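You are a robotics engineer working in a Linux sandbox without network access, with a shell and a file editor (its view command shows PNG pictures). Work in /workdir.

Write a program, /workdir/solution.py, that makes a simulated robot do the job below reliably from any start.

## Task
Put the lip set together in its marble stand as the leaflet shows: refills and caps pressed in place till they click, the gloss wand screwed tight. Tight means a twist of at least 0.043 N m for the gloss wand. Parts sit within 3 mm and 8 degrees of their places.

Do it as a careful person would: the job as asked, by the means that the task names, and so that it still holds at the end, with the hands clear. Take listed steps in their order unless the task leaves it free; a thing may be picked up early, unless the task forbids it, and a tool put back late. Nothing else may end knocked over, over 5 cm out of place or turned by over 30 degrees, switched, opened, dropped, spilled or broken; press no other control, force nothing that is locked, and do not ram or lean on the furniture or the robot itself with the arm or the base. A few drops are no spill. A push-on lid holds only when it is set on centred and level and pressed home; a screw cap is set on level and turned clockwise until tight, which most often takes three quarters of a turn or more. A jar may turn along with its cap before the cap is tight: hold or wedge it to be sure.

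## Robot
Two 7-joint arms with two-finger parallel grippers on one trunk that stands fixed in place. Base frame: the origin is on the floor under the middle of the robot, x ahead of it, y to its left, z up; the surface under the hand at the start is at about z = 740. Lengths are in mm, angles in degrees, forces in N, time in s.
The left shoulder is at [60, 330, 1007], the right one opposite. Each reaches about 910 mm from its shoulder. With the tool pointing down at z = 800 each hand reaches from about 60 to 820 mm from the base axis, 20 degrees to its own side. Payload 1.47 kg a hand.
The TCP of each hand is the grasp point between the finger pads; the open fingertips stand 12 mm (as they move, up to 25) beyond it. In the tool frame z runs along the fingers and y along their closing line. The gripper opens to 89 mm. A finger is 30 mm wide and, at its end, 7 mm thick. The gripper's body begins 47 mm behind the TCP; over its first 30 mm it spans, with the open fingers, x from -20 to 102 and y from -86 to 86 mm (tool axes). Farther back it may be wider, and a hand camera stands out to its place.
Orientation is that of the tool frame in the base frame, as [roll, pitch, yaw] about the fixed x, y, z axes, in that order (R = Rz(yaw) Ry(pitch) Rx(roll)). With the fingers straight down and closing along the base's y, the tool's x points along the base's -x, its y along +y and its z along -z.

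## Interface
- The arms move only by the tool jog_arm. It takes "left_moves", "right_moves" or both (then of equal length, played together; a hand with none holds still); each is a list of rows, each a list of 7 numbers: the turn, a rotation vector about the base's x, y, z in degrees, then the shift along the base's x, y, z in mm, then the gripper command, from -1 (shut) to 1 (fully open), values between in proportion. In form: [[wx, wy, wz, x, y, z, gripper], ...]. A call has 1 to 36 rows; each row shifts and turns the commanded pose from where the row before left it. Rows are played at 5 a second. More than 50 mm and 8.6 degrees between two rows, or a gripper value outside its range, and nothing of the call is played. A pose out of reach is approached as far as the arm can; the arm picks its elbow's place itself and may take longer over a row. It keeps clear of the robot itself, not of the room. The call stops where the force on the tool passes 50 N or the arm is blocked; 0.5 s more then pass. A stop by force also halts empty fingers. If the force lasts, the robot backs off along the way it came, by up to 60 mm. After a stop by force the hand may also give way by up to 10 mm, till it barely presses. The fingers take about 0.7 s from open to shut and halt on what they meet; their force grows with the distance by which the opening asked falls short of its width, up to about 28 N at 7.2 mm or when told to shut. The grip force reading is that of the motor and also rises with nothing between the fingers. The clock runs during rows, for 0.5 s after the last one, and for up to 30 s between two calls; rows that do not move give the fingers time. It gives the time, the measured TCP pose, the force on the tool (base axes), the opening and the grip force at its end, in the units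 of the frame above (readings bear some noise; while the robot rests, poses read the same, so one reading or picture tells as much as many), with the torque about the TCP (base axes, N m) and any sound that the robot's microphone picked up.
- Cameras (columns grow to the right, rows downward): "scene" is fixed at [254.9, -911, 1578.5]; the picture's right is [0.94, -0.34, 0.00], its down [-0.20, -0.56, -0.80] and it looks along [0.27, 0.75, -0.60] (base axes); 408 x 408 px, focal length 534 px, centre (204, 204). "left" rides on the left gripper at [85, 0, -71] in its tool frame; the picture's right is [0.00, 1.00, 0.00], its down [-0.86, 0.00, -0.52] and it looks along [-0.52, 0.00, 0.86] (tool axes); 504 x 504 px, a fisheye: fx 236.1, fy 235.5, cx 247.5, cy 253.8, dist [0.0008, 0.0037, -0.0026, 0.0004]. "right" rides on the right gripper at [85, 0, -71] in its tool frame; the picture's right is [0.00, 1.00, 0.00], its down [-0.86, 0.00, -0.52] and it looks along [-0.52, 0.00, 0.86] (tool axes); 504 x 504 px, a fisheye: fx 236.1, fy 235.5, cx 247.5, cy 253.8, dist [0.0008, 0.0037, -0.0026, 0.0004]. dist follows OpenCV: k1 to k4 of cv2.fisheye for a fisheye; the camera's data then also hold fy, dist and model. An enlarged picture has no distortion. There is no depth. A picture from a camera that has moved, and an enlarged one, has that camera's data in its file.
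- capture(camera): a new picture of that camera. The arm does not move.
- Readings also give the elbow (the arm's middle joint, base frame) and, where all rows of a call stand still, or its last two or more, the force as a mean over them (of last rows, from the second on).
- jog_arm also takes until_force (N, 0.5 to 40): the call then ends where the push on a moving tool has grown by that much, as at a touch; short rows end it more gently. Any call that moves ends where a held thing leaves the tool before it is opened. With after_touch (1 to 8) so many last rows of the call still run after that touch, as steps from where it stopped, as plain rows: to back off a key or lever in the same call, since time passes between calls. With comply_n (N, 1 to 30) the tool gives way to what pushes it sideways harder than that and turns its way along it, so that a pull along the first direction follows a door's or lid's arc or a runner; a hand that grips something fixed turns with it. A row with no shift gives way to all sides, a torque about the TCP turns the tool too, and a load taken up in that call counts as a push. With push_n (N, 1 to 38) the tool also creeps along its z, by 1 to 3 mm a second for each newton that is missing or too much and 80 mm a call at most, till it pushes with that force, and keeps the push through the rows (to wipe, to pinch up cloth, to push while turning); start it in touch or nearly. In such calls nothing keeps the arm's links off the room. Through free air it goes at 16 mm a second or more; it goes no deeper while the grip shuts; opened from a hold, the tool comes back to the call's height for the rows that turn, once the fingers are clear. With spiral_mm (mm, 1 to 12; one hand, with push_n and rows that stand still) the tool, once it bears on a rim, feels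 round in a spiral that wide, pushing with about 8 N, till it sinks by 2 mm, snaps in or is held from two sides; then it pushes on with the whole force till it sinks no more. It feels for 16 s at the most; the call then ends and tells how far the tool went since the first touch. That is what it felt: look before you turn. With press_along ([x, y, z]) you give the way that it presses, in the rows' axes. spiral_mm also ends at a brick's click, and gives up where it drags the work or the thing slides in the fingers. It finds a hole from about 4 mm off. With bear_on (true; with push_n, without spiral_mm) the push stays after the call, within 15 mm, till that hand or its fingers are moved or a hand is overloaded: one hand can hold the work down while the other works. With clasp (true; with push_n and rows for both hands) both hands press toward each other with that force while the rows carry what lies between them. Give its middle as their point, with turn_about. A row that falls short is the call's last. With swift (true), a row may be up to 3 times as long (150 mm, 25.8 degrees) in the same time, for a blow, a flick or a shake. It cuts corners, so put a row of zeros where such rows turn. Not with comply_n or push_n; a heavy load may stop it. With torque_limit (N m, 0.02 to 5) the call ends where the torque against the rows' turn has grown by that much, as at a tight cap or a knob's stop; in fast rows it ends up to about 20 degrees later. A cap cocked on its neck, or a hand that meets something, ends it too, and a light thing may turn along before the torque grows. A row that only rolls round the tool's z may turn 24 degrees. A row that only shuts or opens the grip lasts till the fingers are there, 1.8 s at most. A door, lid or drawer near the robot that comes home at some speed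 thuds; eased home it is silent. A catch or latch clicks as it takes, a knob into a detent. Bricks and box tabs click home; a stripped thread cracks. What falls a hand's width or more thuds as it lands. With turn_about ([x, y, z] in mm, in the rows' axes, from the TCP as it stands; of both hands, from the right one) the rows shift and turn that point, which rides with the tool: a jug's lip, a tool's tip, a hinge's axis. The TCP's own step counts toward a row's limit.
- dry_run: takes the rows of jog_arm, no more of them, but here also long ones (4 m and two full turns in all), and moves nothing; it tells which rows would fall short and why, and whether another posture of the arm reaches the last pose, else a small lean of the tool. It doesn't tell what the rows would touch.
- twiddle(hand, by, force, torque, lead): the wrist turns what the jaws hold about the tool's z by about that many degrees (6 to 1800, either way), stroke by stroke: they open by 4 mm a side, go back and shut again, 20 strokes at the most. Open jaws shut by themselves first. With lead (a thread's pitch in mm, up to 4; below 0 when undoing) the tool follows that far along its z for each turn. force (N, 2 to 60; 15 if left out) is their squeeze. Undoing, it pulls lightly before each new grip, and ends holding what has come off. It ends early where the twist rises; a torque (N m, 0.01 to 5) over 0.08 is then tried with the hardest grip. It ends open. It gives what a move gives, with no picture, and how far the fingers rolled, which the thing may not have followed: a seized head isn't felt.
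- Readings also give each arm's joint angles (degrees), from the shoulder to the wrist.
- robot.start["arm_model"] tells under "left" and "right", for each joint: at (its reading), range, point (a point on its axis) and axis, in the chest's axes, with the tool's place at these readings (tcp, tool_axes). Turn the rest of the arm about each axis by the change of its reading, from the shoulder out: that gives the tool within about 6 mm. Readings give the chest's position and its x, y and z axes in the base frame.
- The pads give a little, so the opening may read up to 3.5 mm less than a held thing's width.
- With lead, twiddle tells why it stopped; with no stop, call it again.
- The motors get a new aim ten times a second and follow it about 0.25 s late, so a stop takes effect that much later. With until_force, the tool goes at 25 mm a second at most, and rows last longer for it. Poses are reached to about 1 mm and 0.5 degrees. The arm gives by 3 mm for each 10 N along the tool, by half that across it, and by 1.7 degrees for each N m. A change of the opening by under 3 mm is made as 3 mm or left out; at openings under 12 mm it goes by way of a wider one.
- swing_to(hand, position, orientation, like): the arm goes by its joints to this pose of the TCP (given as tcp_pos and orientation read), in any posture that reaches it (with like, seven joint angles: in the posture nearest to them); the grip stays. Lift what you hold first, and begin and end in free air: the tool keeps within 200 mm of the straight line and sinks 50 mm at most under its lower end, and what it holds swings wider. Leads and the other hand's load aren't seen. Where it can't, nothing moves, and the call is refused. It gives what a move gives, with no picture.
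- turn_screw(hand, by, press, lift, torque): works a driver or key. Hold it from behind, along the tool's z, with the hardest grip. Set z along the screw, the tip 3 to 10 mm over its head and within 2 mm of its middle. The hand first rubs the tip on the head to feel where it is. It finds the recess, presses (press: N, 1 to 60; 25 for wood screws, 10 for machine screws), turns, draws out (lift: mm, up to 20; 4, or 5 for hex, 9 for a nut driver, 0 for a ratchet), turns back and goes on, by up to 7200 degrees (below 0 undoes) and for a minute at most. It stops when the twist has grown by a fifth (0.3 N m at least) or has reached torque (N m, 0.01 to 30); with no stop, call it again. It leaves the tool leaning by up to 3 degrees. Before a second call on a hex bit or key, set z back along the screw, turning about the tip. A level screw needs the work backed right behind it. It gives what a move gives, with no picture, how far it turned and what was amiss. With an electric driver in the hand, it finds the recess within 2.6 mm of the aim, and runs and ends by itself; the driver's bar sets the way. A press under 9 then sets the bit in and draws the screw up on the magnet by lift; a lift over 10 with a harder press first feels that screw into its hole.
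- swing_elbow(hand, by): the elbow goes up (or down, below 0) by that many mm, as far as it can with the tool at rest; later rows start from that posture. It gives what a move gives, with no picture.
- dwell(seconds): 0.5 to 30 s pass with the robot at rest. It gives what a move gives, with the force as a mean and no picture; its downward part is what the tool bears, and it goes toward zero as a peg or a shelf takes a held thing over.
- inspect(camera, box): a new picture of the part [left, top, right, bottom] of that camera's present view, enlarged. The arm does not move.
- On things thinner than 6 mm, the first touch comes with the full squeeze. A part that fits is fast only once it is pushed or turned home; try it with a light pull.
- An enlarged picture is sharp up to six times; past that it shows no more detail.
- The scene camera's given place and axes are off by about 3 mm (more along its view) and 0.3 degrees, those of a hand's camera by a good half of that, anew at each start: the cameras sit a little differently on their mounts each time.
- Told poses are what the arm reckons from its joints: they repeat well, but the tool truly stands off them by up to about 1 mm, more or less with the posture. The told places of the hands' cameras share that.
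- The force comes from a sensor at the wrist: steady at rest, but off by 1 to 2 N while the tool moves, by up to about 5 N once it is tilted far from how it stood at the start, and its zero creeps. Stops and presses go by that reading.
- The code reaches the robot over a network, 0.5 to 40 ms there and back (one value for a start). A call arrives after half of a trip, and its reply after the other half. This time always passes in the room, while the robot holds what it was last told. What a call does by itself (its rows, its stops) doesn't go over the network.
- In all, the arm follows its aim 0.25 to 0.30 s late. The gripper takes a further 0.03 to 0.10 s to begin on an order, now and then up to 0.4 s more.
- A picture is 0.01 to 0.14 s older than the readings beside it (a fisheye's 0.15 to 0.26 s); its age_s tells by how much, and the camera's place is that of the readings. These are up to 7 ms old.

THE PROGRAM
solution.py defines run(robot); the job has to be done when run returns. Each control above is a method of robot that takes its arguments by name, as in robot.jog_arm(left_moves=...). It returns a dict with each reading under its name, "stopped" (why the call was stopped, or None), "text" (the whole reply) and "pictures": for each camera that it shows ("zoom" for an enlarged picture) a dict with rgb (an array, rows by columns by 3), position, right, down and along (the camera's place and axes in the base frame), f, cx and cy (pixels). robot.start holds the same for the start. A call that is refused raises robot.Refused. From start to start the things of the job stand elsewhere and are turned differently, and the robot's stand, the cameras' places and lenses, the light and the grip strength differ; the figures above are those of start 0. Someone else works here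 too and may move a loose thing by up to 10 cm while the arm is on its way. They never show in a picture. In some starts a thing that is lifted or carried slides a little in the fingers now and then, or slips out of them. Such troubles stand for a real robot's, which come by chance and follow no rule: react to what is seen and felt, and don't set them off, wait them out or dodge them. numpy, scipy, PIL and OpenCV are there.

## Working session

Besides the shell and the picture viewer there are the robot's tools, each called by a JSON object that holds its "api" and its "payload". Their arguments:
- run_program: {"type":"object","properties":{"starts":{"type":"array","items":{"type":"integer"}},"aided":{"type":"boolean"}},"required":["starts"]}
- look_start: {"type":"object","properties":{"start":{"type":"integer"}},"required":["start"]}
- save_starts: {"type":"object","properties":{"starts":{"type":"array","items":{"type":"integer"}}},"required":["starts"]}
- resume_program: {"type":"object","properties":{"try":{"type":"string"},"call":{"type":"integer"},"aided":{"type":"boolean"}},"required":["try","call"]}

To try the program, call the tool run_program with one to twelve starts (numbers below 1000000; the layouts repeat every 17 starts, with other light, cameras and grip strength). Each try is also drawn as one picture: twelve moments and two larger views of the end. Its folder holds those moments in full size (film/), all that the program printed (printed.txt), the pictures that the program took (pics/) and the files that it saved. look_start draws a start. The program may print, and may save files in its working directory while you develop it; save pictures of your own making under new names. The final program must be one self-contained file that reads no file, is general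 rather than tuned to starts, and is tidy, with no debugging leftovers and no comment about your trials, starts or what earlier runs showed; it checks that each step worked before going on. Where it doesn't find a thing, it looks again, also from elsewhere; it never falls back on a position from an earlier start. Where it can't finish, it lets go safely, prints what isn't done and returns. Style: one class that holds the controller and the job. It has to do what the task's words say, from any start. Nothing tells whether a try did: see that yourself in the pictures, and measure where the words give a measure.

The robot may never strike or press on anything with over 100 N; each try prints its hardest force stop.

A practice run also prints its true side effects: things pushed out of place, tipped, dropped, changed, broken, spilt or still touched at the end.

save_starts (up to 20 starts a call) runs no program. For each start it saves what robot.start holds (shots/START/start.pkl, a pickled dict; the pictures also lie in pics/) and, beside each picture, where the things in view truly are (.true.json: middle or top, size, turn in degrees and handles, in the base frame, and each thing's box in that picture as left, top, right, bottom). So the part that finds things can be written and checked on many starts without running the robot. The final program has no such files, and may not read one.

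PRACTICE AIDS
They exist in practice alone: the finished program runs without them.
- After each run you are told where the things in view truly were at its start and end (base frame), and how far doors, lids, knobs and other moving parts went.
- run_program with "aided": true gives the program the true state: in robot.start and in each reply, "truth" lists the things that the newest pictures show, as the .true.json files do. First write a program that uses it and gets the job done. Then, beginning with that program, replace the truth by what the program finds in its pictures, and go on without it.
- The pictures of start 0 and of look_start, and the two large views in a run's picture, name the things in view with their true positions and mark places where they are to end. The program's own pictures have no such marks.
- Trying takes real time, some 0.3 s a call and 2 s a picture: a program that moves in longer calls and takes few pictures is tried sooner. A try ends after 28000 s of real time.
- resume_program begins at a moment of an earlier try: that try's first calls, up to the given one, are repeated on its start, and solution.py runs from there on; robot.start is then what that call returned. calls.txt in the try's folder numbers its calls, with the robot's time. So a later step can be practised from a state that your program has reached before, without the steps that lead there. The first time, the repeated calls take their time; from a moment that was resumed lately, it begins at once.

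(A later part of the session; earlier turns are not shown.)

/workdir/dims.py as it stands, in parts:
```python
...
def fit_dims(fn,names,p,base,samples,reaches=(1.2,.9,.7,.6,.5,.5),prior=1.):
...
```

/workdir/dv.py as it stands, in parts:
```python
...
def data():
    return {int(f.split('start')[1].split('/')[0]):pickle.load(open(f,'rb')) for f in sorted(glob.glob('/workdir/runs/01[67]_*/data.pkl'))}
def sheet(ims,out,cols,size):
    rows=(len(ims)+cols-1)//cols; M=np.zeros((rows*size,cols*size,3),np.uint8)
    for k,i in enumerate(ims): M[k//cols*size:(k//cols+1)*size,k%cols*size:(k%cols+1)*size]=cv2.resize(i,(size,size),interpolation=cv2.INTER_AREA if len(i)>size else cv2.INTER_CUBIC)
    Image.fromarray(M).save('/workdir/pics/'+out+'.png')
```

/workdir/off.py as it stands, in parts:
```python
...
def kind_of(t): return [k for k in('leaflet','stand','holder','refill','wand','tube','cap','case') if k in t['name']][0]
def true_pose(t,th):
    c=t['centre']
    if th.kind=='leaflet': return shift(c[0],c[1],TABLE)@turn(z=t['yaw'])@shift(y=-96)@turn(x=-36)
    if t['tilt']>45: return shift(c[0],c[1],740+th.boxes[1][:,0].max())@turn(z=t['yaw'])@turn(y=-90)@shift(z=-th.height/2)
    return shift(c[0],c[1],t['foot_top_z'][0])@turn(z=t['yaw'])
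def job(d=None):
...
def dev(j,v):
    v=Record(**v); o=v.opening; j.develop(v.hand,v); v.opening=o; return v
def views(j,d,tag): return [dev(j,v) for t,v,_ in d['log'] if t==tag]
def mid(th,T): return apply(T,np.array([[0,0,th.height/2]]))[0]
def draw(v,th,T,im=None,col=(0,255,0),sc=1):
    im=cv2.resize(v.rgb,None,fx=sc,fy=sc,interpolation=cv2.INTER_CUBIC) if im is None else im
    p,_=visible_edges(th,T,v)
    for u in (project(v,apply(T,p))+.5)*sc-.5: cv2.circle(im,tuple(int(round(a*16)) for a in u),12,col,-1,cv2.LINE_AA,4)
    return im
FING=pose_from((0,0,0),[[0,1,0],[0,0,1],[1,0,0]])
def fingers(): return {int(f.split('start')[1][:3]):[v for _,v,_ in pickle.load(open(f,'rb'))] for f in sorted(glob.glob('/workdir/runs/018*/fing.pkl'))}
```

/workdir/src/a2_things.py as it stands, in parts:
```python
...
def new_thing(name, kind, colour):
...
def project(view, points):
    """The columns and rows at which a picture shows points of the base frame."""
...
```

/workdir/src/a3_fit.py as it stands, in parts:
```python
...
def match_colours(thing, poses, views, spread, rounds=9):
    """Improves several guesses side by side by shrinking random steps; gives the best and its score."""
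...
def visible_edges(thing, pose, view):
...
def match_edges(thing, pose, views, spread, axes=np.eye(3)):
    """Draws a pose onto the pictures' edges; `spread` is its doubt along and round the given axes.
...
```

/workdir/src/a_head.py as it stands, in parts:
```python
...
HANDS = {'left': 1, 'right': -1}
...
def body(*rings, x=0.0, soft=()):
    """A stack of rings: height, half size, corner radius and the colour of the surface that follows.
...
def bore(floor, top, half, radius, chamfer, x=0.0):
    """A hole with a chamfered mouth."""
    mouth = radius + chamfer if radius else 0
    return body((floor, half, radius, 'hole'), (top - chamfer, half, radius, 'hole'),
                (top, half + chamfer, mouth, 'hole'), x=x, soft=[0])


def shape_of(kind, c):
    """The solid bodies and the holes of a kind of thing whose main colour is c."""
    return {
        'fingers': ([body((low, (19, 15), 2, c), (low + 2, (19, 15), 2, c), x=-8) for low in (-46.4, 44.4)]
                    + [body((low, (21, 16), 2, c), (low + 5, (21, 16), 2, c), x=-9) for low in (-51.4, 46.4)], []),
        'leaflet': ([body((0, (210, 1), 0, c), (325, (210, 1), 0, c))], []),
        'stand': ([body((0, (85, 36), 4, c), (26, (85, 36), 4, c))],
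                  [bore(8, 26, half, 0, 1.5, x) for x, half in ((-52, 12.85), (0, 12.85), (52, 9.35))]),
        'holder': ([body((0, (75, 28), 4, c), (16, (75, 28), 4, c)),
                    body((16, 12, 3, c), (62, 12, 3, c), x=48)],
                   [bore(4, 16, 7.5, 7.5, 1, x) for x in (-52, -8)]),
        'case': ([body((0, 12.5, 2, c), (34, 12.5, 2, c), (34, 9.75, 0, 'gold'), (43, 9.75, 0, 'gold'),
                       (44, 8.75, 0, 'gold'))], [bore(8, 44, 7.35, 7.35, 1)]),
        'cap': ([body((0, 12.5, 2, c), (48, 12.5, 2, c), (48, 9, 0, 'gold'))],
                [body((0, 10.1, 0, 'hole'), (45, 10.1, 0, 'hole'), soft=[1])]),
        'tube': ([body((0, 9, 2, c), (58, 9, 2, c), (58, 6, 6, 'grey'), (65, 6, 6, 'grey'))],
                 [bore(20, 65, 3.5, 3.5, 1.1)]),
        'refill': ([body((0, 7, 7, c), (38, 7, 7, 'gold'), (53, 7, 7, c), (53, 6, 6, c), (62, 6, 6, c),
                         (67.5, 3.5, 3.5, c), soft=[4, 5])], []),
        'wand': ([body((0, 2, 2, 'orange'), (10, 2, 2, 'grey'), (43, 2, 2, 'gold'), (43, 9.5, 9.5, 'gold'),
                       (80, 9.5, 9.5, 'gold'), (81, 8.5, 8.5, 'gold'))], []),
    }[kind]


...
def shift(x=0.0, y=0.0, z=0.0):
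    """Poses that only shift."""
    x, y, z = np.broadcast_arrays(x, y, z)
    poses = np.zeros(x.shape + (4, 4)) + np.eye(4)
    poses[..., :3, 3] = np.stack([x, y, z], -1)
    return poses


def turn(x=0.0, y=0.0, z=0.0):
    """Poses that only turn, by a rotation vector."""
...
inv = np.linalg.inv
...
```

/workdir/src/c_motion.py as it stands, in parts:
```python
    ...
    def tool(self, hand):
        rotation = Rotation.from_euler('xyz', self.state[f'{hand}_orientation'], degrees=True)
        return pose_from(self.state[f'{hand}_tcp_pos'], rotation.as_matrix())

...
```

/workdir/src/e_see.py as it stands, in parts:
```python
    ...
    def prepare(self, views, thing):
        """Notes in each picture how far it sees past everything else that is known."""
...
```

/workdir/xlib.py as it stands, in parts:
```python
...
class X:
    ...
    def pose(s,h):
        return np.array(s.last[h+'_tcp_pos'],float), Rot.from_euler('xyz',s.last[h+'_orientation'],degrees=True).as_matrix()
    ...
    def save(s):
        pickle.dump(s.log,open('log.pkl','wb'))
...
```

```bash
cd /workdir; cat src/x_collect.py src/x_fing.py dv.py off.py dims.py t_fing.py t_survey.py t_edge.py; ls; ls runs
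```

```text
import pickle, time
np.set_printoptions(precision=1,suppress=True,linewidth=160)
class Spy:
    def __init__(s,r): s.r=r; s.truth={}; s.start=r.start; s.Refused=r.Refused; s.note(r.start)
    def note(s,rep):
        s.now=rep.get('truth') or []
        for t in s.now: s.truth[(t['name'],tuple(t['centre']))]=t
    def __getattr__(s,k):
        def f(**a):
            try: rep=getattr(s.r,k)(**a)
            except s.r.Refused as e: print('REFUSED',k,e); raise
            if rep.get('stopped'): print('STOP',k,rep['stopped'])
            if k in('capture','inspect'): s.note(rep)
            return rep
        return f
def run(robot):
    robot=Spy(robot); j=LipSetJob(robot); log=[]
    def keep(tag,v): log.append((tag,dict(vars(v)),robot.now))
    for h in HANDS: keep('start',j.view_of(h,robot.start['pictures'][h],np.eye(4)))
    for h,side in HANDS.items():
        for x in (470,700):
            ok=j.go_and_face(np.array([x,220*side,TABLE]),300,(0,0,1),[h]); ok or print('no survey pose',h,x)
            keep('survey',j.picture(h))
            if x==470: keep('fingers',j.picture(h,apply(j.tool(h),np.array([[0,0,-5.]]))[0],68))
    T=list(robot.truth.values())
    free=list(j.things.values())
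    for t in T:
        kind=[k for k in('leaflet','stand','holder','refill','wand','tube','cap','case') if k in t['name']][0]
        th=[a for a in free if a.kind==kind and a.pose is None]
        if not th: print('extra',t); continue
        th=th[0]; c=t['centre']
        if kind=='leaflet': th.pose=shift(c[0],c[1],TABLE)@turn(z=t['yaw'])@shift(y=-96)@turn(x=-36)
        elif t['tilt']>45: th.pose=shift(*c)@turn(z=t['yaw'])@turn(y=90)@shift(z=-th.height/2)
        else: th.pose=shift(c[0],c[1],t['foot_top_z'][0])@turn(z=t['yaw'])
    rng=np.random.default_rng(int(robot.start['left_tcp_pos'][0]*10))
    for th in sorted(free,key=lambda a:-a.pose[1,3] if a.pose is not None else 0):
        if th.pose is None: print('missing',th.name); continue
        if th.kind in('leaflet','refill','wand'): continue
        P=apply(th.pose,np.array([[0,0,th.height/2]]))[0]; a0=rng.uniform(0,6.28)
        big=th.kind in('stand','holder')
        for k in range(3 if th.kind=='stand' else 2):
            a=a0+k*2.1; e=(0.9,0.35,0.5)[k]
            t0=time.time(); h=j.go_and_face(P,110 if big else 90,(e*np.cos(a),e*np.sin(a),1),target=th)
            if not h: print('no view',th.name); continue
            v=j.picture(h,P,110 if big else 55); keep(th.kind,v); log[-1][1]['target']=P

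    pickle.dump(dict(log=log,truth=T),open('data.pkl','wb'))

import pickle
def run(robot):
    j=LipSetJob(robot); log=[]
    for h in HANDS:
        for s in (-1,1):
            log.append(('finger',dict(vars(j.picture(h,apply(j.tool(h),np.array([[0,48*s,-5.]]))[0],26))),None))
    pickle.dump(log,open('fing.pkl','wb'))
import pickle,glob,numpy as np,cv2
from PIL import Image
from types import SimpleNamespace as Record
def data():
    return {int(f.split('start')[1].split('/')[0]):pickle.load(open(f,'rb')) for f in sorted(glob.glob('/workdir/runs/01[67]_*/data.pkl'))}
def sheet(ims,out,cols,size):
    rows=(len(ims)+cols-1)//cols; M=np.zeros((rows*size,cols*size,3),np.uint8)
    for k,i in enumerate(ims): M[k//cols*size:(k//cols+1)*size,k%cols*size:(k%cols+1)*size]=cv2.resize(i,(size,size),interpolation=cv2.INTER_AREA if len(i)>size else cv2.INTER_CUBIC)
    Image.fromarray(M).save('/workdir/pics/'+out+'.png')
from dv import *
import time,sys
PARTS=['a_head','a2_things','a3_fit','b_init','c_motion','d_camera','e_see']
exec(''.join(open(f'/workdir/src/{f}.py').read() for f in PARTS))
np.set_printoptions(precision=2,suppress=True,linewidth=170)
def kind_of(t): return [k for k in('leaflet','stand','holder','refill','wand','tube','cap','case') if k in t['name']][0]
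def true_pose(t,th):
    c=t['centre']
    if th.kind=='leaflet': return shift(c[0],c[1],TABLE)@turn(z=t['yaw'])@shift(y=-96)@turn(x=-36)
    if t['tilt']>45: return shift(c[0],c[1],740+th.boxes[1][:,0].max())@turn(z=t['yaw'])@turn(y=-90)@shift(z=-th.height/2)
    return shift(c[0],c[1],t['foot_top_z'][0])@turn(z=t['yaw'])
def job(d=None):
    j=LipSetJob(Record(start=pickle.load(open('/workdir/shots/7/start.pkl','rb'))))
    if d:
        for t,v,_ in d['log']:
            if t=='start':
                v=Record(**v); c=j.cameras[v.hand]; c.mount=inv(v.tool)@v.pose
                x, y = combinations(np.arange(380, 640, 10), np.arange(60, 400, 10) * HANDS[v.hand])
                c.wood = np.median(sample(v.rgb, project(v, np.c_[x, y, 0 * x + TABLE])[None])[0], 0)
    return j
def dev(j,v):
    v=Record(**v); o=v.opening; j.develop(v.hand,v); v.opening=o; return v
def views(j,d,tag): return [dev(j,v) for t,v,_ in d['log'] if t==tag]
def mid(th,T): return apply(T,np.array([[0,0,th.height/2]]))[0]
def draw(v,th,T,im=None,col=(0,255,0),sc=1):
    im=cv2.resize(v.rgb,None,fx=sc,fy=sc,interpolation=cv2.INTER_CUBIC) if im is None else im
    p,_=visible_edges(th,T,v)
    for u in (project(v,apply(T,p))+.5)*sc-.5: cv2.circle(im,tuple(int(round(a*16)) for a in u),12,col,-1,cv2.LINE_AA,4)
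    return im
FING=pose_from((0,0,0),[[0,1,0],[0,0,1],[1,0,0]])
def fingers(): return {int(f.split('start')[1][:3]):[v for _,v,_ in pickle.load(open(f,'rb'))] for f in sorted(glob.glob('/workdir/runs/018*/fing.pkl'))}
# offline: fit shape parameters over many (views, pose) samples, with each sample's pose free within its prior
from off import *
def make(fn,p,base):
    th=Record(**vars(base)); th.solids,th.holes=fn(*p); return th
def measure(th,T,v,reach):
    eye=apply(inv(T),v.pose[None,:3,3])[0]; P,Dn=edge_lines(th,eye); Q,_=visible_edges(th,T,v)
    keys={tuple(q) for q in Q}; m=np.array([tuple(p) in keys for p in P])
    u=project(v,apply(T,P)); n=unit(project(v,apply(T,P+.1*Dn))-u)[:,::-1]*(1,-1)
    zoom=v.focal[0]/np.linalg.norm(P-eye,axis=1); off=np.linspace(-reach,reach,61)
    pl=u[:,None]+(n*zoom[:,None])[:,None]*off[:,None]
    c=np.linalg.norm(sum(sample(im,pl)*n[:,a,None,None] for a,im in enumerate(v.slopes)),axis=2)
    pk=(c>np.roll(c,1,1))&(c>=np.roll(c,-1,1))&(c>.008); pk[:,[0,-1]]=False
    st=pk*c/(c+.02); k=(st*np.exp(-(off/reach)**2)).argmax(1)
    return eye,P,u,n/zoom[:,None],off[k],st[np.arange(len(k)),k]*m,m
def fit_dims(fn,names,p,base,samples,reaches=(1.2,.9,.7,.6,.5,.5),prior=1.):
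    p=np.array(p,float); n=len(p)
    for reach in reaches:
        th=make(fn,p,base); H=np.eye(n)/prior**2; g=np.zeros(n); keep=[]; sup=[]
        alts=[]
        for i in range(n):
            alts.append([(d,make(fn,p+d*np.eye(n)[i],base)) for d in (.004,-.004)])
        for S in samples:
            basis=np.kron(np.eye(2),S.axes.T)*np.array(S.spread)[:,None]; piv=np.array([0,0,th.height/2]); A=[];B=[];r=[];w=[];M=[]
            for v in S.views:
                eye,P,u,nn,f,ww,m=measure(th,S.pose,v,reach); J=[]
                for al in alts:
                    for d,t2 in al:
                        P2,_=edge_lines(t2,eye)
                        if len(P2)==len(P): J.append(((project(v,apply(S.pose,P2))-u)*nn).sum(1)/d); break
                    else: J.append(0*f)
                A.append(np.transpose(J)); B.append((((project(v,apply(nudged(S.pose,.01*basis,piv),P))-u)*nn).sum(2)/.01).T); r.append(f); w.append(ww); M.append(m)
            A,B,r,w,M=map(np.concatenate,(A,B,r,w,M)); gone=getattr(S,'gone',np.zeros(6))
            W=w/(1+(r/(reach/3))**2)/.4**2; Hb=np.linalg.inv(B.T*W@B+np.eye(6)); C=A.T*W@B; gb=B.T@(W*r)-gone
            H+=A.T*W@A-C@Hb@C.T; g+=A.T@(W*r)-C@Hb@gb; keep.append((S,Hb,C,gb,basis,piv,gone)); sup.append(np.mean(((w>0)&(abs(r)<.2))[M]))
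        d=np.linalg.solve(H,g); p+=d
        for S,Hb,C,gb,basis,piv,gone in keep:
            st=Hb@(gb-C.T@d); S.pose=nudged(S.pose,st@basis,piv); S.gone=gone+st
    print('support %.2f'%np.mean(sup),' '.join('%s=%.2f(%.2f)'%a for a in zip(names.split(),p,np.sqrt(np.diag(np.linalg.inv(H))))))
    return p,make(fn,p,base)
from dims import *
D=data(); F=fingers(); base=new_thing('f','fingers','black'); base.height=0; S=[]
for s in F:
    j=job(D[s])
    for h in HANDS:
        V=[dev(j,v) for v in F[s] if v['hand']==h]
        T,q=match_edges(base,V[0].tool@FING,V,(2.5,2.5,2.5,0,0,0)); S.append(Record(views=V,pose=T,axes=V[0].tool[:3,:3],spread=(1.7,1.7,1.7,.17,.17,.17),s=s,h=h))
        S[-1].gone=np.r_[(inv(V[0].tool)@T)[:3,3]/1.7,0,0,0]
        print(s,h,(inv(V[0].tool)@T)[:3,3],round(q,2))
def fn(tip,top,hx,r,ptip,phx,pr,t1,t2):
    c='black'; a=((tip-top)/2,hx); b=((ptip+30)/2,phx)
    return [body((lo,a,r,c),(lo+t1,a,r,c),x=(tip+top)/2) for lo in(-44.4-t1,44.4)]+[body((lo,b,pr,c),(lo+t2,b,pr,c),x=(ptip-30)/2) for lo in(-44.4-t1-t2,44.4+t1)],[]
p,th=fit_dims(fn,'tip top hx r ptip phx pr t1 t2',(11,-27,15,2,12,16,2,2,5),base,S,reaches=(1.5,1.5,1.2,1,.8,.6,.5,.5,.4,.4))
for a in S: E=inv(a.views[0].tool)@a.pose@inv(FING); print(a.s,a.h,E[:3,3],Rotation.from_matrix(E[:3,:3]).as_rotvec(degrees=True))
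ims=[]
for a in (S[0],S[10],S[15]):
    for v in a.views: v.rgb=(255*np.clip(v.rgb/200.,0,1)**.55).astype(np.uint8); ims.append(draw(v,th,a.pose))
sheet(ims,'m1',3,504)
from off import *
D=data(); out={}
for s,d in D.items():
    j=job(); V=views(d,'survey')+views(d,'start'); t0=time.time(); line=[]; j.find_tabletop(V)
    for th in j.things.values():
        if th.kind in('refill','wand'):
            th.parent=j.things['holder']; th.pose=shift(*{'red refill':(-8,0,4),'plum refill':(-52,0,4),'wand':(48,0,19)}[th.name]); continue
        g=j.guesses(th,V)
        if not g: line.append(th.name+' NONE'); continue
        th.pose=g[0]; c=mid(th,th.pose); sc,tot=colour_match(th,th.pose[None],V)
        T=[t for t in d['truth'] if kind_of(t)==th.kind]
        if not T: continue
        t=min(T,key=lambda t:np.linalg.norm(t['centre']-c)); P=true_pose(t,th)
        a=apart(P,th.pose)[0] if th.colour=='grey' else np.degrees(np.arccos(min(1,abs(P[:3,2]@th.pose[:3,2]))))
        line.append('%s %.0f/%.0f/%.2f'%(th.name[:1]+th.kind[:4],np.linalg.norm(t['centre']-c),a,sc[0]/tot[0]))
    print(s,'%.1fs'%(time.time()-t0),' '.join(line)); out[s]={n:t.pose for n,t in j.things.items()}
pickle.dump(out,open('survey.pkl','wb'))
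from off import *
D=data(); S=pickle.load(open('survey.pkl','rb'))
def load(s):
    j=job(); j.prepare(views(D[s],'survey'),j.things['stand'])
    for n,T in S[s].items():
        j.things[n].pose=T
        if j.things[n].kind in('refill','wand'): j.things[n].parent=j.things['holder']
    return j
if __name__=='__main__':
  ims=[]
  for s in (103,110):
    j=load(s)
    for tag in('stand','holder','case','cap','tube'):
        for v in views(D[s],tag)[:2]:
            th=min([t for t in j.things.values() if t.kind==tag],key=lambda t:np.linalg.norm(mid(t,t.pose)-v.target))
            j.prepare([v],th); t0=time.time()
            starts=[th.pose]+([th.pose@turn(z=180)] if tag=='stand' else [th.pose@shift(z=48)@turn(y=180)] if tag=='cap' else [])
            R=[]
            for T in starts:
                T,sc=match_colours(th,T[None],[v],(4,4,0,0,0,15),7)
                R.append((*match_edges(th,T,[v],(1.5,1.5,0 if th.colour!='grey' else 1.5,0,0,3)),sc))
            T,q,_=max(R,key=lambda r:r[1]); t=min([t for t in D[s]['truth'] if kind_of(t)==tag],key=lambda t:np.linalg.norm(t['centre']-v.target))
            print(s,th.name,v.hand,[(round(r[1],2),round(r[2])) for r in R],mid(th,T)-mid(th,true_pose(t,th)),'%.2fs'%(time.time()-t0))
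            im=draw(v,th,T)
            if tag=='holder':
                th.pose=T
                for n in('red refill','plum refill','wand'):
                    c=j.things[n]; j.prepare([v],c); draw(v,c,j.where(c),im,(0,255,255))
            ims.append(im)
  sheet(ims[:12],'m1',4,400)
S.pkl
__pycache__
dims.py
dv.py
grid.py
kin.py
lay.py
mont.py
off.py
pics
rect.py
runs
shots
solution.py
src
start0
survey.pkl
t1.py
t_edge.py
t_fing.py
t_survey.py
xl2.py
xlib.py
002_start1
003_start9
005_start9
006_start9
007_start7
008_start7
009_start24
009_start41
009_start7
010_start7
011_start7
012_start7
013_start7
014_start11
014_start13
014_start6
015_start11
015_start13
015_start6
016_start102
017_start103
017_start104
017_start105
017_start106
017_start107
017_start109
017_start110
017_start111
017_start112
017_start114
017_start116
018_start102
018_start103
018_start104
018_start105
018_start106
018_start107
018_start109
018_start110
```

```bash
cd /workdir; python - <<'E'
import re
s=open('src/a_head.py').read()
old=s[s.index("        'fingers': ("):s.index("        'leaflet': (")]
new="""        'fingers': ([body((low, half, radius, c), (low + thickness, half, radius, c), x=x)
                     for x, half, radius, thickness, lows in (
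                         (-8.75, (18.65, 14.65), 2.9, 2.2, (-46.6, 44.4)),
                         (-10.25, (19.75, 15.5), 0.6, 5, (-51.6, 46.6))) for low in lows], []),
"""
s=s.replace(old,new); open('src/a_head.py','w').write(s)
E
cat > t_cal.py <<'E'
from dims import *
D=data(); F=fingers(); SV=pickle.load(open('survey.pkl','rb'))
base=new_thing('f','fingers','black'); base.height=0
def load(s,cal=True):
    j=job(D[s])
    for n,T in SV[s].items():
        j.things[n].pose=T
        if j.things[n].kind in('refill','wand'): j.things[n].parent=j.things['holder']
    if cal:
      for h in HANDS:
        V=[dev(j,v) for v in F[s] if v['hand']==h]
        T,q=match_edges(base,V[0].tool@FING,V,(2.5,2.5,2.5,0,0,0))
        c=j.cameras[h]; c.correction=inv(c.mount)@FING@inv(T)@V[0].tool@c.mount
    return j
def samples(cal=True):
  out=[]
  for s in F:
    j=load(s,cal)
    for tag in('stand','holder','case','cap','tube'):
        for v in views(j,D[s],tag):
            th=min([t for t in j.things.values() if t.kind==tag],key=lambda t:np.linalg.norm(mid(t,t.pose)-v.target))
            t=min([t for t in D[s]['truth'] if kind_of(t)==tag],key=lambda t:np.linalg.norm(t['centre']-v.target))
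            j.prepare([v],th)
            starts=[th.pose]+([th.pose@turn(z=180)] if tag=='stand' else [th.pose@shift(z=48)@turn(y=180)] if tag=='cap' else [])
            R=[]
            for T in starts:
                T,sc=match_colours(th,T[None],[v],(4,4,0,0,0,15),7)
                R.append((*match_edges(th,T,[v],(1.5,1.5,1.0,0.2,0.2,3)),sc))
            T,q,_=max(R,key=lambda r:r[1] if tag!='cap' else r[2])
            e=mid(th,T)-mid(th,true_pose(t,th))
            out.append(Record(s=s,tag=tag,name=th.name,hand=v.hand,views=[v],pose=T,truth=true_pose(t,th),q=q,e=e,et=v.tool[:3,:3].T@e,th=th))
  return out
if __name__=='__main__':
    for cal in (False,True):
        O=samples(cal)
        for tag in('stand','holder','case','cap','tube'):
            E=np.array([np.r_[o.e,o.et,o.q] for o in O if o.tag==tag]); print(cal,tag,len(E),'median',np.median(E,0),'mad',1.48*np.median(abs(E-np.median(E,0)),0))
    pickle.dump(O,open('S.pkl','wb'))
E
time python t_cal.py
```

```text
Still running in the background as job /tmp/bash_jobs.1000/1b7e0ba87f49 (pid 2850).
```

```bash
cat /tmp/bash_jobs.1000/1b7e0ba87f49/stdout /tmp/bash_jobs.1000/1b7e0ba87f49/stderr | tail -20; free -m; cd /workdir; ls -la runs/016*/data.pkl runs/017*/data.pkl runs/018*/fing.pkl; grep -n "fingers'" src/a_head.py; ps aux --sort=-rss | head -5
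```

```text
bash: line 117:  2854 Killed                     python t_cal.py

real	13m28.444s
user	0m34.521s
sys	5m47.056s
               total        used        free      shared  buff/cache   available
Mem:            3984         240        3831          13          74        3744
Swap:              0           0           0
-rw-r--r-- 1 agent agent 17572879 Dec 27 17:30 runs/016_start102/data.pkl
-rw-r--r-- 1 agent agent 17572573 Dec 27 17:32 runs/017_start103/data.pkl
-rw-r--r-- 1 agent agent 17574154 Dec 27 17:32 runs/017_start104/data.pkl
-rw-r--r-- 1 agent agent 17573860 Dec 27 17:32 runs/017_start105/data.pkl
-rw-r--r-- 1 agent agent 17574563 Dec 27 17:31 runs/017_start106/data.pkl
-rw-r--r-- 1 agent agent 17572716 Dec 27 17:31 runs/017_start107/data.pkl
-rw-r--r-- 1 agent agent 17573161 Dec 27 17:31 runs/017_start109/data.pkl
-rw-r--r-- 1 agent agent 17573447 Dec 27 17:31 runs/017_start110/data.pkl
-rw-r--r-- 1 agent agent 17573435 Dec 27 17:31 runs/017_start111/data.pkl
-rw-r--r-- 1 agent agent 17572589 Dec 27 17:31 runs/017_start112/data.pkl
-rw-r--r-- 1 agent agent 17573157 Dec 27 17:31 runs/017_start114/data.pkl
-rw-r--r-- 1 agent agent 17572589 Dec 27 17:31 runs/017_start116/data.pkl
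-rw-r--r-- 1 agent agent  3050425 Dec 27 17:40 runs/018_start102/fing.pkl
-rw-r--r-- 1 agent agent  3050425 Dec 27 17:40 runs/018_start103/fing.pkl
-rw-r--r-- 1 agent agent  3050425 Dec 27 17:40 runs/018_start104/fing.pkl
-rw-r--r-- 1 agent agent  3050425 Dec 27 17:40 runs/018_start105/fing.pkl
-rw-r--r-- 1 agent agent  3050425 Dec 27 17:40 runs/018_start106/fing.pkl
-rw-r--r-- 1 agent agent  3050425 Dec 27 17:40 runs/018_start107/fing.pkl
-rw-r--r-- 1 agent agent  3050425 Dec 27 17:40 runs/018_start109/fing.pkl
-rw-r--r-- 1 agent agent  3050425 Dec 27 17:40 runs/018_start110/fing.pkl
41:        'fingers': ([body((low, half, radius, c), (low + thickness, half, radius, c), x=x)
USER       PID %CPU %MEM    VSZ   RSS TTY      STAT START   TIME COMMAND
root         1  0.3  0.3  65000 12928 ?        S<Ll 16:45   0:18 /process_api --firecracker-init --addr 0.0.0.0:2024 --max-ws-buffer-size 32768 --block-local-connections --log-vsock-port 5002 --control-vsock-port 5001 --listen-vsock-port 2024 --tcp-readiness-only --auth-required
agent     2999  0.0  0.1   7112  4236 ?        R    18:10   0:00 ps aux --sort=-rss
agent      444  0.0  0.0   5904  3356 ?        Ss   16:45   0:00 bash /dev/fd/3
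```

```bash
cd /workdir; python - <<'E'
s=open('t_cal.py').read()
s=s.replace("            out.append(Record(s=s","            del v.evidence, v.unclaimed; v.slopes=[a.astype(np.float32) for a in v.slopes]\n            out.append(Record(s=s")
s=s.replace("for cal in (False,True):","for cal in (True,):").replace("    pickle.dump(O,open('S.pkl','wb'))","    for o in O: del o.views[0].slopes\n    pickle.dump(O,open('S.pkl','wb'))")
open('t_cal.py','w').write(s)
E
ulimit -v 3500000; export OMP_NUM_THREADS=1 OPENBLAS_NUM_THREADS=1; time timeout 300 python t_cal.py
```

```text
True stand 24 median [-0.06  0.48  0.85 -0.62 -0.23 -0.84  0.75] mad [0.79 0.91 0.4  0.77 0.82 0.3  0.06]
True holder 16 median [ 0.01  1.21  0.77 -0.77 -0.04 -1.03  0.75] mad [1.69 1.15 0.44 1.24 0.68 0.53 0.12]
True case 32 median [ 0.02  0.05  0.74 -0.52 -0.14 -0.71  0.93] mad [1.35 0.78 0.43 0.8  1.11 0.59 0.03]
True cap 32 median [ 0.04  0.07  0.74 -0.41 -0.16 -0.59  0.88] mad [0.78 0.65 0.52 1.   0.77 0.42 0.11]
True tube 16 median [-0.59  0.5   0.01 -0.69  0.09 -0.06  0.75] mad [1.14 1.33 0.48 0.79 0.7  0.64 0.04]
real	0m23.009s
user	0m22.100s
sys	0m1.645s
```

```bash
cd /workdir; cat > t_show.py <<'E'
from off import *
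O=pickle.load(open('S.pkl','rb')); ims=[]
def crop(o,n=300):
    v=o.views[0]; sc=2; im=draw(v,o.th,o.pose,sc=sc); raw=cv2.resize(v.rgb,None,fx=sc,fy=sc,interpolation=cv2.INTER_CUBIC)
    u=project(v,visible_edges(o.th,o.pose,v)[0]@o.pose[:3,:3].T+o.pose[:3,3])*sc; c=(u.min(0)+u.max(0))/2; h=(u.max(0)-u.min(0)).max()/2+15
    f=lambda a: cv2.getRectSubPix(a,(int(2*h),int(2*h)),tuple(c))
    return f(raw),f(im)
for tag,idx in (('case',(0,5)),('cap',(2,9)),('tube',(0,3))):
    L=[o for o in O if o.tag==tag]
    for i in idx: ims+=crop(L[i])
sheet(ims,'m1',4,420)
E
python t_show.py
```

```text
(no output)
```

View /workdir/pics/m1.png

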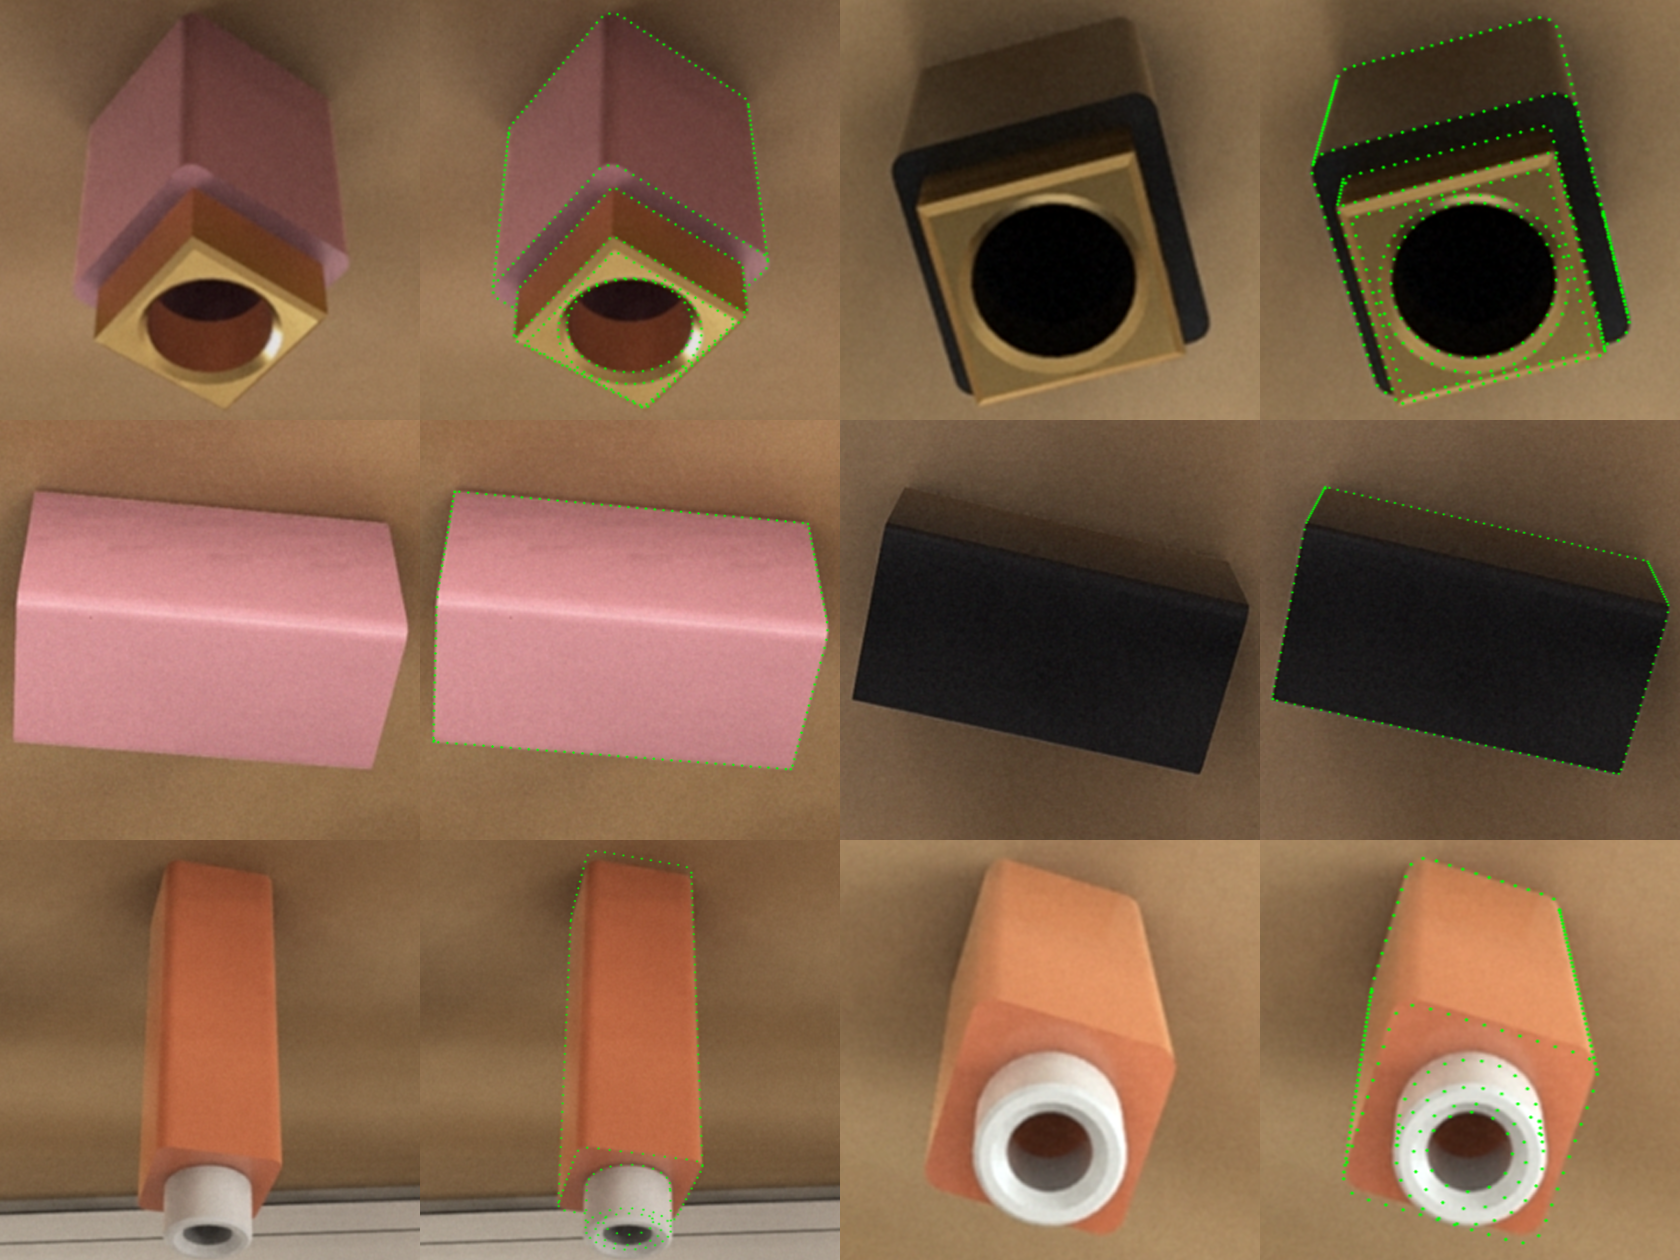

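```bash
cd /workdir; cat > t_dims.py <<'E'
from dims import *
O=pickle.load(open('S.pkl','rb'))
def prep(tag):
    L=[o for o in O if o.tag==tag]
    for o in L:
        v=o.views[0]; sm=cv2.GaussianBlur(np.sqrt(v.rgb/130.).astype(np.float32),(0,0),1.1); v.slopes=[cv2.Sobel(sm,-1,*k,scale=1/8) for k in((1,0),(0,1))]
        o.axes=np.eye(3); o.spread=(1,1,.7,.3,.3,2); o.gone=np.r_[o.e/np.array(o.spread[:3]),0,0,0]
    return L
def rep(L,th):
    E=[]
    for o in L: e=mid(o.th,o.pose)-mid(o.th,o.truth); E.append(np.r_[e,o.views[0].tool[:3,:3].T@e]); del o.views[0].slopes
    E=np.array(E); print('   median',np.median(E,0),'mad',1.48*np.median(abs(E-np.median(E,0)),0))
c='x'
def tube(h,r,z1,n,z2,oc,b,ch): return [body((0,h,r,c),(z1,h,r,c),(z1,n,n,c),(z2-oc,n,n,c),(z2,n-oc,n-oc,c))],[bore(20,z2,b,b,ch)]
def case(h,r,z1,n,z2,oc,b,ch): return [body((0,h,r,c),(z1,h,r,c),(z1,n,0,c),(z2-oc,n,0,c),(z2,n-oc,0,c))],[bore(8,z2,b,b,ch)]
def cap(h,r,z1,p,b): return [body((0,h,r,c),(z1,h,r,c),(z1,p,0,c))],[body((0,b,0,c),(45,b,0,c),soft=[1])]
def stand(a,b,r,z,p1,p2,ch,x1,x2): return [body((0,(a,b),r,c),(z,(a,b),r,c))],[bore(8,z,hh,0,ch,x) for x,hh in((-x1,p1),(0,p1),(x2,p2))]
def holder(a,b,r,z,p,pr,z2,x): return [body((0,(a,b),r,c),(z,(a,b),r,c)),body((z,p,pr,c),(z2,p,pr,c),x=x)],[bore(4,z,7.5,7.5,1,x) for x in(-52,-8)]
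for tag,fn,p in(('tube',tube,(9,2,57,6,65,.6,3.5,1.1)),('case',case,(12.5,2,34,9.75,44,1,7.35,1)),('cap',cap,(12.5,2,48,9,10.1)),('stand',stand,(85,36,4,26,12.85,9.35,1.5,52,52)),('holder',holder,(75,28,4,16,12,3,62,48))):
    L=prep(tag); print(tag,end=' ')
    p,th=fit_dims(fn,' '.join(fn.__code__.co_varnames[:fn.__code__.co_argcount]),p,L[0].th,L,reaches=(1.5,1.2,1,.9,.7,.6,.5,.5)); 
    if tag in('stand','holder'):
        ims=[draw(o.views[0],th,o.pose,sc=2) for o in L[:3]]; sheet(ims,'m_'+tag,3,660)
    rep(L,th)
E
ulimit -v 3500000; export OMP_NUM_THREADS=1 OPENBLAS_NUM_THREADS=1; time timeout 500 python t_dims.py; python -c "
from PIL import Image
a=Image.open('/workdir/pics/m_stand.png');b=Image.open('/workdir/pics/m_holder.png');c=Image.new('RGB',(1980,1320));c.paste(a,(0,0));c.paste(b,(0,660));c.save('/workdir/pics/m1.png')"
```

```text
tube support 0.78 h=9.06(0.03) r=2.31(0.11) z1=56.38(0.17) n=6.22(0.02) z2=65.20(0.17) oc=0.28(0.04) b=3.49(0.03) ch=1.24(0.04)
   median [ 0.07  0.33  0.2  -0.6   0.05 -0.18] mad [1.32 1.08 0.27 0.64 0.67 0.43]
case support 0.90 h=12.54(0.02) r=2.11(0.06) z1=34.25(0.07) n=9.77(0.01) z2=44.26(0.07) oc=0.85(0.01) b=7.31(0.01) ch=1.06(0.02)
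   median [ 0.08 -0.07  0.21 -0.67 -0.14 -0.15] mad [1.25 0.96 0.34 0.81 1.13 0.5 ]
cap support 0.86 h=12.51(0.02) r=1.99(0.10) z1=48.24(0.04) p=9.12(0.05) b=10.69(0.05)
   median [ 0.04  0.05  0.26 -0.67 -0.1  -0.11] mad [0.81 0.8  0.44 1.04 0.73 0.33]
stand support 0.86 a=85.31(0.07) b=36.16(0.03) r=4.31(0.06) z=26.23(0.08) p1=12.83(0.01) p2=9.30(0.02) ch=1.52(0.01) x1=52.16(0.05) x2=52.19(0.05)
   median [-0.14  0.55  0.14 -0.86 -0.24 -0.14] mad [1.04 1.13 0.39 0.78 0.81 0.32]
holder support 0.85 a=75.41(0.07) b=28.21(0.03) r=4.73(0.10) z=15.87(0.08) p=11.98(0.04) pr=3.77(0.17) z2=62.31(0.16) x=48.08(0.07)
   median [ 0.32  1.11  0.03 -1.08 -0.13 -0.33] mad [1.11 1.13 0.48 1.39 0.85 0.39]
real	0m15.357s
user	0m15.075s
sys	0m0.284s
```

View /workdir/pics/m1.png

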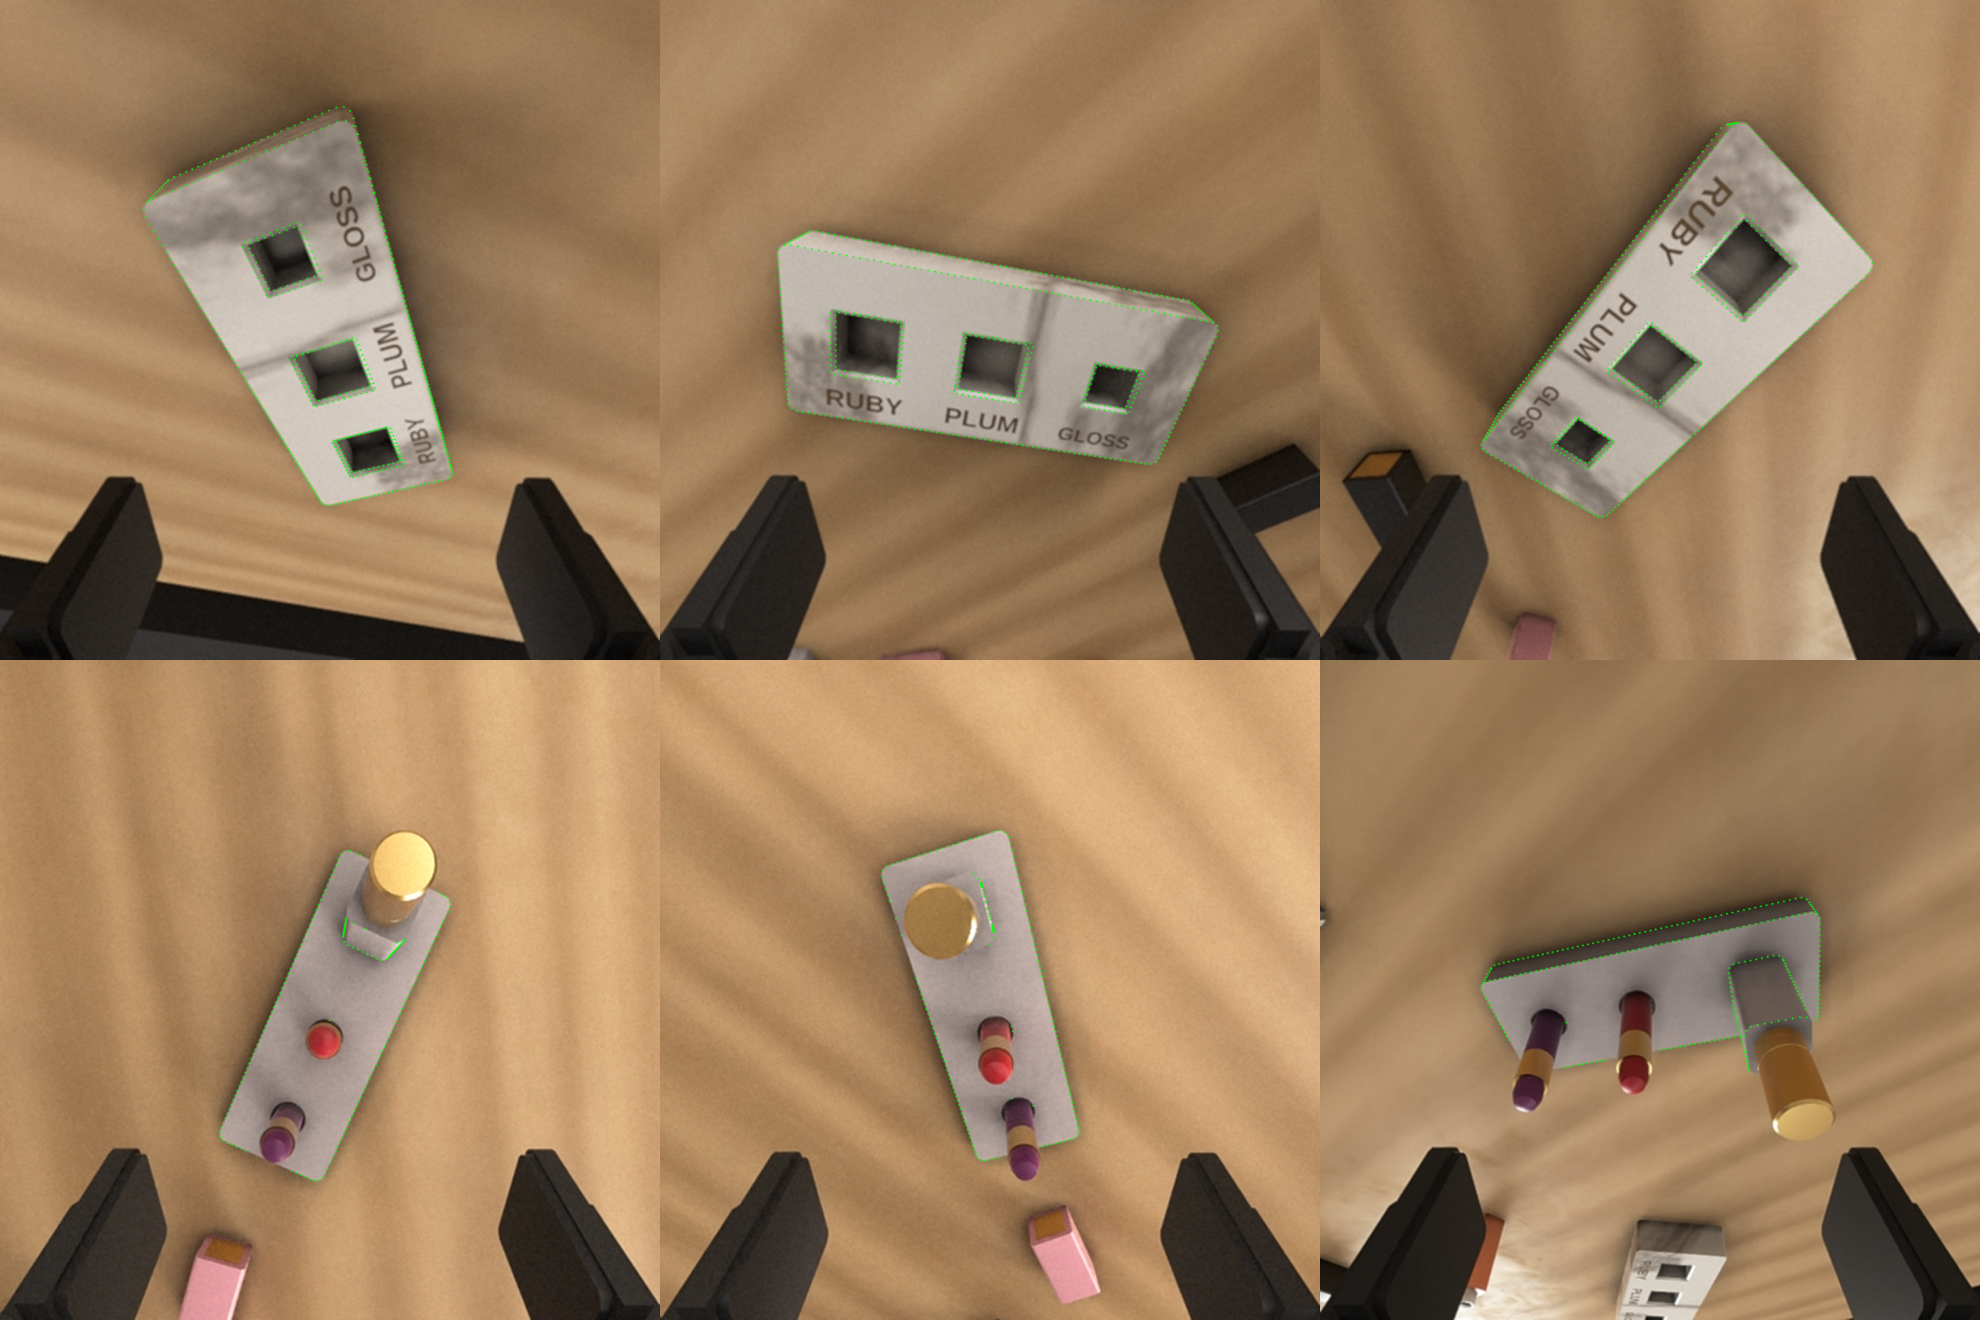

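```bash
cd /workdir; wc xl2.py xlib.py; cat xl2.py | head -70; ls runs/015_start11; head -c 2500 runs/015_start11/printed.txt; grep -rl "snap" runs/*/printed.txt
```

```text
  35  150 2154 xl2.py
  55  161 3260 xlib.py
  90  311 5414 total
def G(w): return w/89*2-1
np.set_printoptions(precision=1,suppress=True,linewidth=150)
def ax(d): d=np.radians(d); return np.array([np.cos(d),np.sin(d),0])
class Y(X):
    def __init__(s,robot):
        X.__init__(s,robot); s.k=Kin(robot.start); s.cmd={h:s.pose(h) for h in ('left','right')}
        s.grip={h:(1.0 if robot.start[h+'_width']>85 else -1 if robot.start[h+'_finger_force']>5 else G(robot.start[h+'_width'])) for h in ('left','right')}
    def swing(s,h,P,R,sw=0):
        q,e=s.k.ik(h,P,R,sw)
        s.last=s.r.swing_to(hand=h,position=list(map(float,P)),orientation=Rot.from_matrix(R).as_euler('xyz',degrees=True).tolist(),like=q[0].tolist())
        s.cmd[h]=(np.array(P,float),R)
    def move(s,h,p=None,R=None,g=None,step=30,**k):
        p0,R0=s.cmd[h]
        p=p0 if p is None else np.array(p,float); R=R0 if R is None else R
        if g is not None: s.grip[h]=g
        w=Rot.from_matrix(R@R0.T).as_rotvec(degrees=True); d=p-p0
        n=int(max(1,np.ceil(np.linalg.norm(d)/step),np.ceil(np.linalg.norm(w)/8)))
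        rows=[list(w/n)+list(d/n)+[s.grip[h]]]*n
        s.jog(h,rows,**k)
        s.cmd[h]=s.pose(h) if (s.last['stopped'] or 'push_n' in k) else (p,R)
        return s.last
    def show(s,h,tag=''):
        X.show(s,h,tag)
        ex=[l for l in s.last['text'].split('\n') if not l.startswith(('t:','left_','right_','chest','left joints','right joints'))]
        ex=[l for l in ex if not l.startswith('stopped')]
        if ex: print('    >>',ex,[k for k in s.last if not k.startswith(('left','right','chest','stopped')) and k not in('t','text','truth','pictures','stopped')])
    def th(s,name,near=None):
        c=[t for t in s.last['truth'] if name in t['name']]
        if near is not None: c.sort(key=lambda t:np.linalg.norm(np.array(t['centre'][:2])-near[:2]))
        return c[0]
    def say(s,name,near=None):
        t=s.th(name,near); print('    truth',t['name'],t['centre'],t['yaw'],t['tilt'],t['foot_top_z'])
    def up(s,h,z=950): s.move(h,[*s.cmd[h][0][:2],z])
    def pick(s,h,P,R,w):
        s.swing(h,[P[0],P[1],950],R); s.move(h,P,g=G(w+16)); s.move(h); s.hold(h,-1); s.show(h,'gripped'); s.up(h)
calls.txt
end.png
film
film.png
pics
printed.txt
s0.png
solution.py
gripped t 12.4 [636.0, -98.2, 806.7] [-179.8, 0.0, -13.0] F [0.0, 0.2, -0.1] T [-0.03, 0.0, 0.0] w 14.0 27.8 stop 
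dropped t 21.9 [430.0, -359.9, 833.2] [-179.9, -0.1, -12.9] F [0.0, -0.1, -0.1] T [0.01, 0.0, -0.01] w 44.9 0.1 stop 
  t ['stopped', 'text', 'taken', 'truth', 'pictures'] [('refill', [435.0, -375.0, 747.0], 171.0, 90), ('refill', [646.0, -55.0, 778.0], -103.0, 0)]
  t ['stopped', 'text', 'taken', 'truth', 'pictures'] [('refill', [435.0, -375.0, 747.0], 171.0, 90), ('refill', [646.0, -55.0, 778.0], -103.0, 0)]
  t ['stopped', 'text', 'taken', 'truth', 'pictures'] [('refill', [435.0, -375.0, 747.0], 171.0, 90), ('refill', [646.0, -55.0, 778.0], -103.0, 0)]
gripped t 41.0 [645.9, -55.3, 807.2] [179.9, -0.1, -13.0] F [0.0, 0.1, 0.0] T [-0.02, 0.02, 0.0] w 14.0 28.0 stop 
dropped t 49.8 [490.1, -358.8, 913.2] [179.9, -0.1, -13.0] F [-0.1, 0.0, -0.3] T [0.02, -0.02, 0.0] w 44.9 0.0 stop 
    >> ['heard: thud'] ['heard']
  t ['stopped', 'text', 'taken', 'truth', 'pictures'] [('refill', [435.0, -375.0, 747.0], 171.0, 90), ('refill', [460.0, -497.0, 747.0], 167.0, 90)]
  t ['stopped', 'text', 'taken', 'truth', 'pictures'] [('refill', [435.0, -375.0, 747.0], 171.0, 90), ('refill', [460.0, -497.0, 747.0], 167.0, 90)]
  t ['stopped', 'text', 'taken', 'truth', 'pictures'] [('refill', [435.0, -375.0, 747.0], 171.0, 90), ('refill', [460.0, -497.0, 747.0], 167.0, 90)]
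gripped t 67.8 [622.9, -152.1, 835.4] [179.9, -0.1, -13.0] F [0.0, -0.2, 0.0] T [0.03, 0.01, -0.01] w 18.9 27.8 stop 
dropped t 75.3 [549.4, -359.2, 886.1] [179.9, -0.1, -13.0] F [0.0, -0.3, 0.0] T [0.04, 0.01, 0.0] w 43.9 0.1 stop 
  t ['stopped', 'text', 'taken', 'truth', 'pictures'] [('s wand', [563.0, -358.0, 750.0], 164.0, 90)]
  t ['stopped', 'text', 'taken', 'truth', 'pictures'] [('s wand', [563.0, -358.0, 750.0], 164.0, 90)]
  t ['stopped', 'text', 'taken', 'truth', 'pictures'] [('s wand', [563.0, -358.0, 750.0], 164.0, 90)]
runs/010_start7/printed.txt
runs/011_start7/printed.txt
runs/012_start7/printed.txt
```

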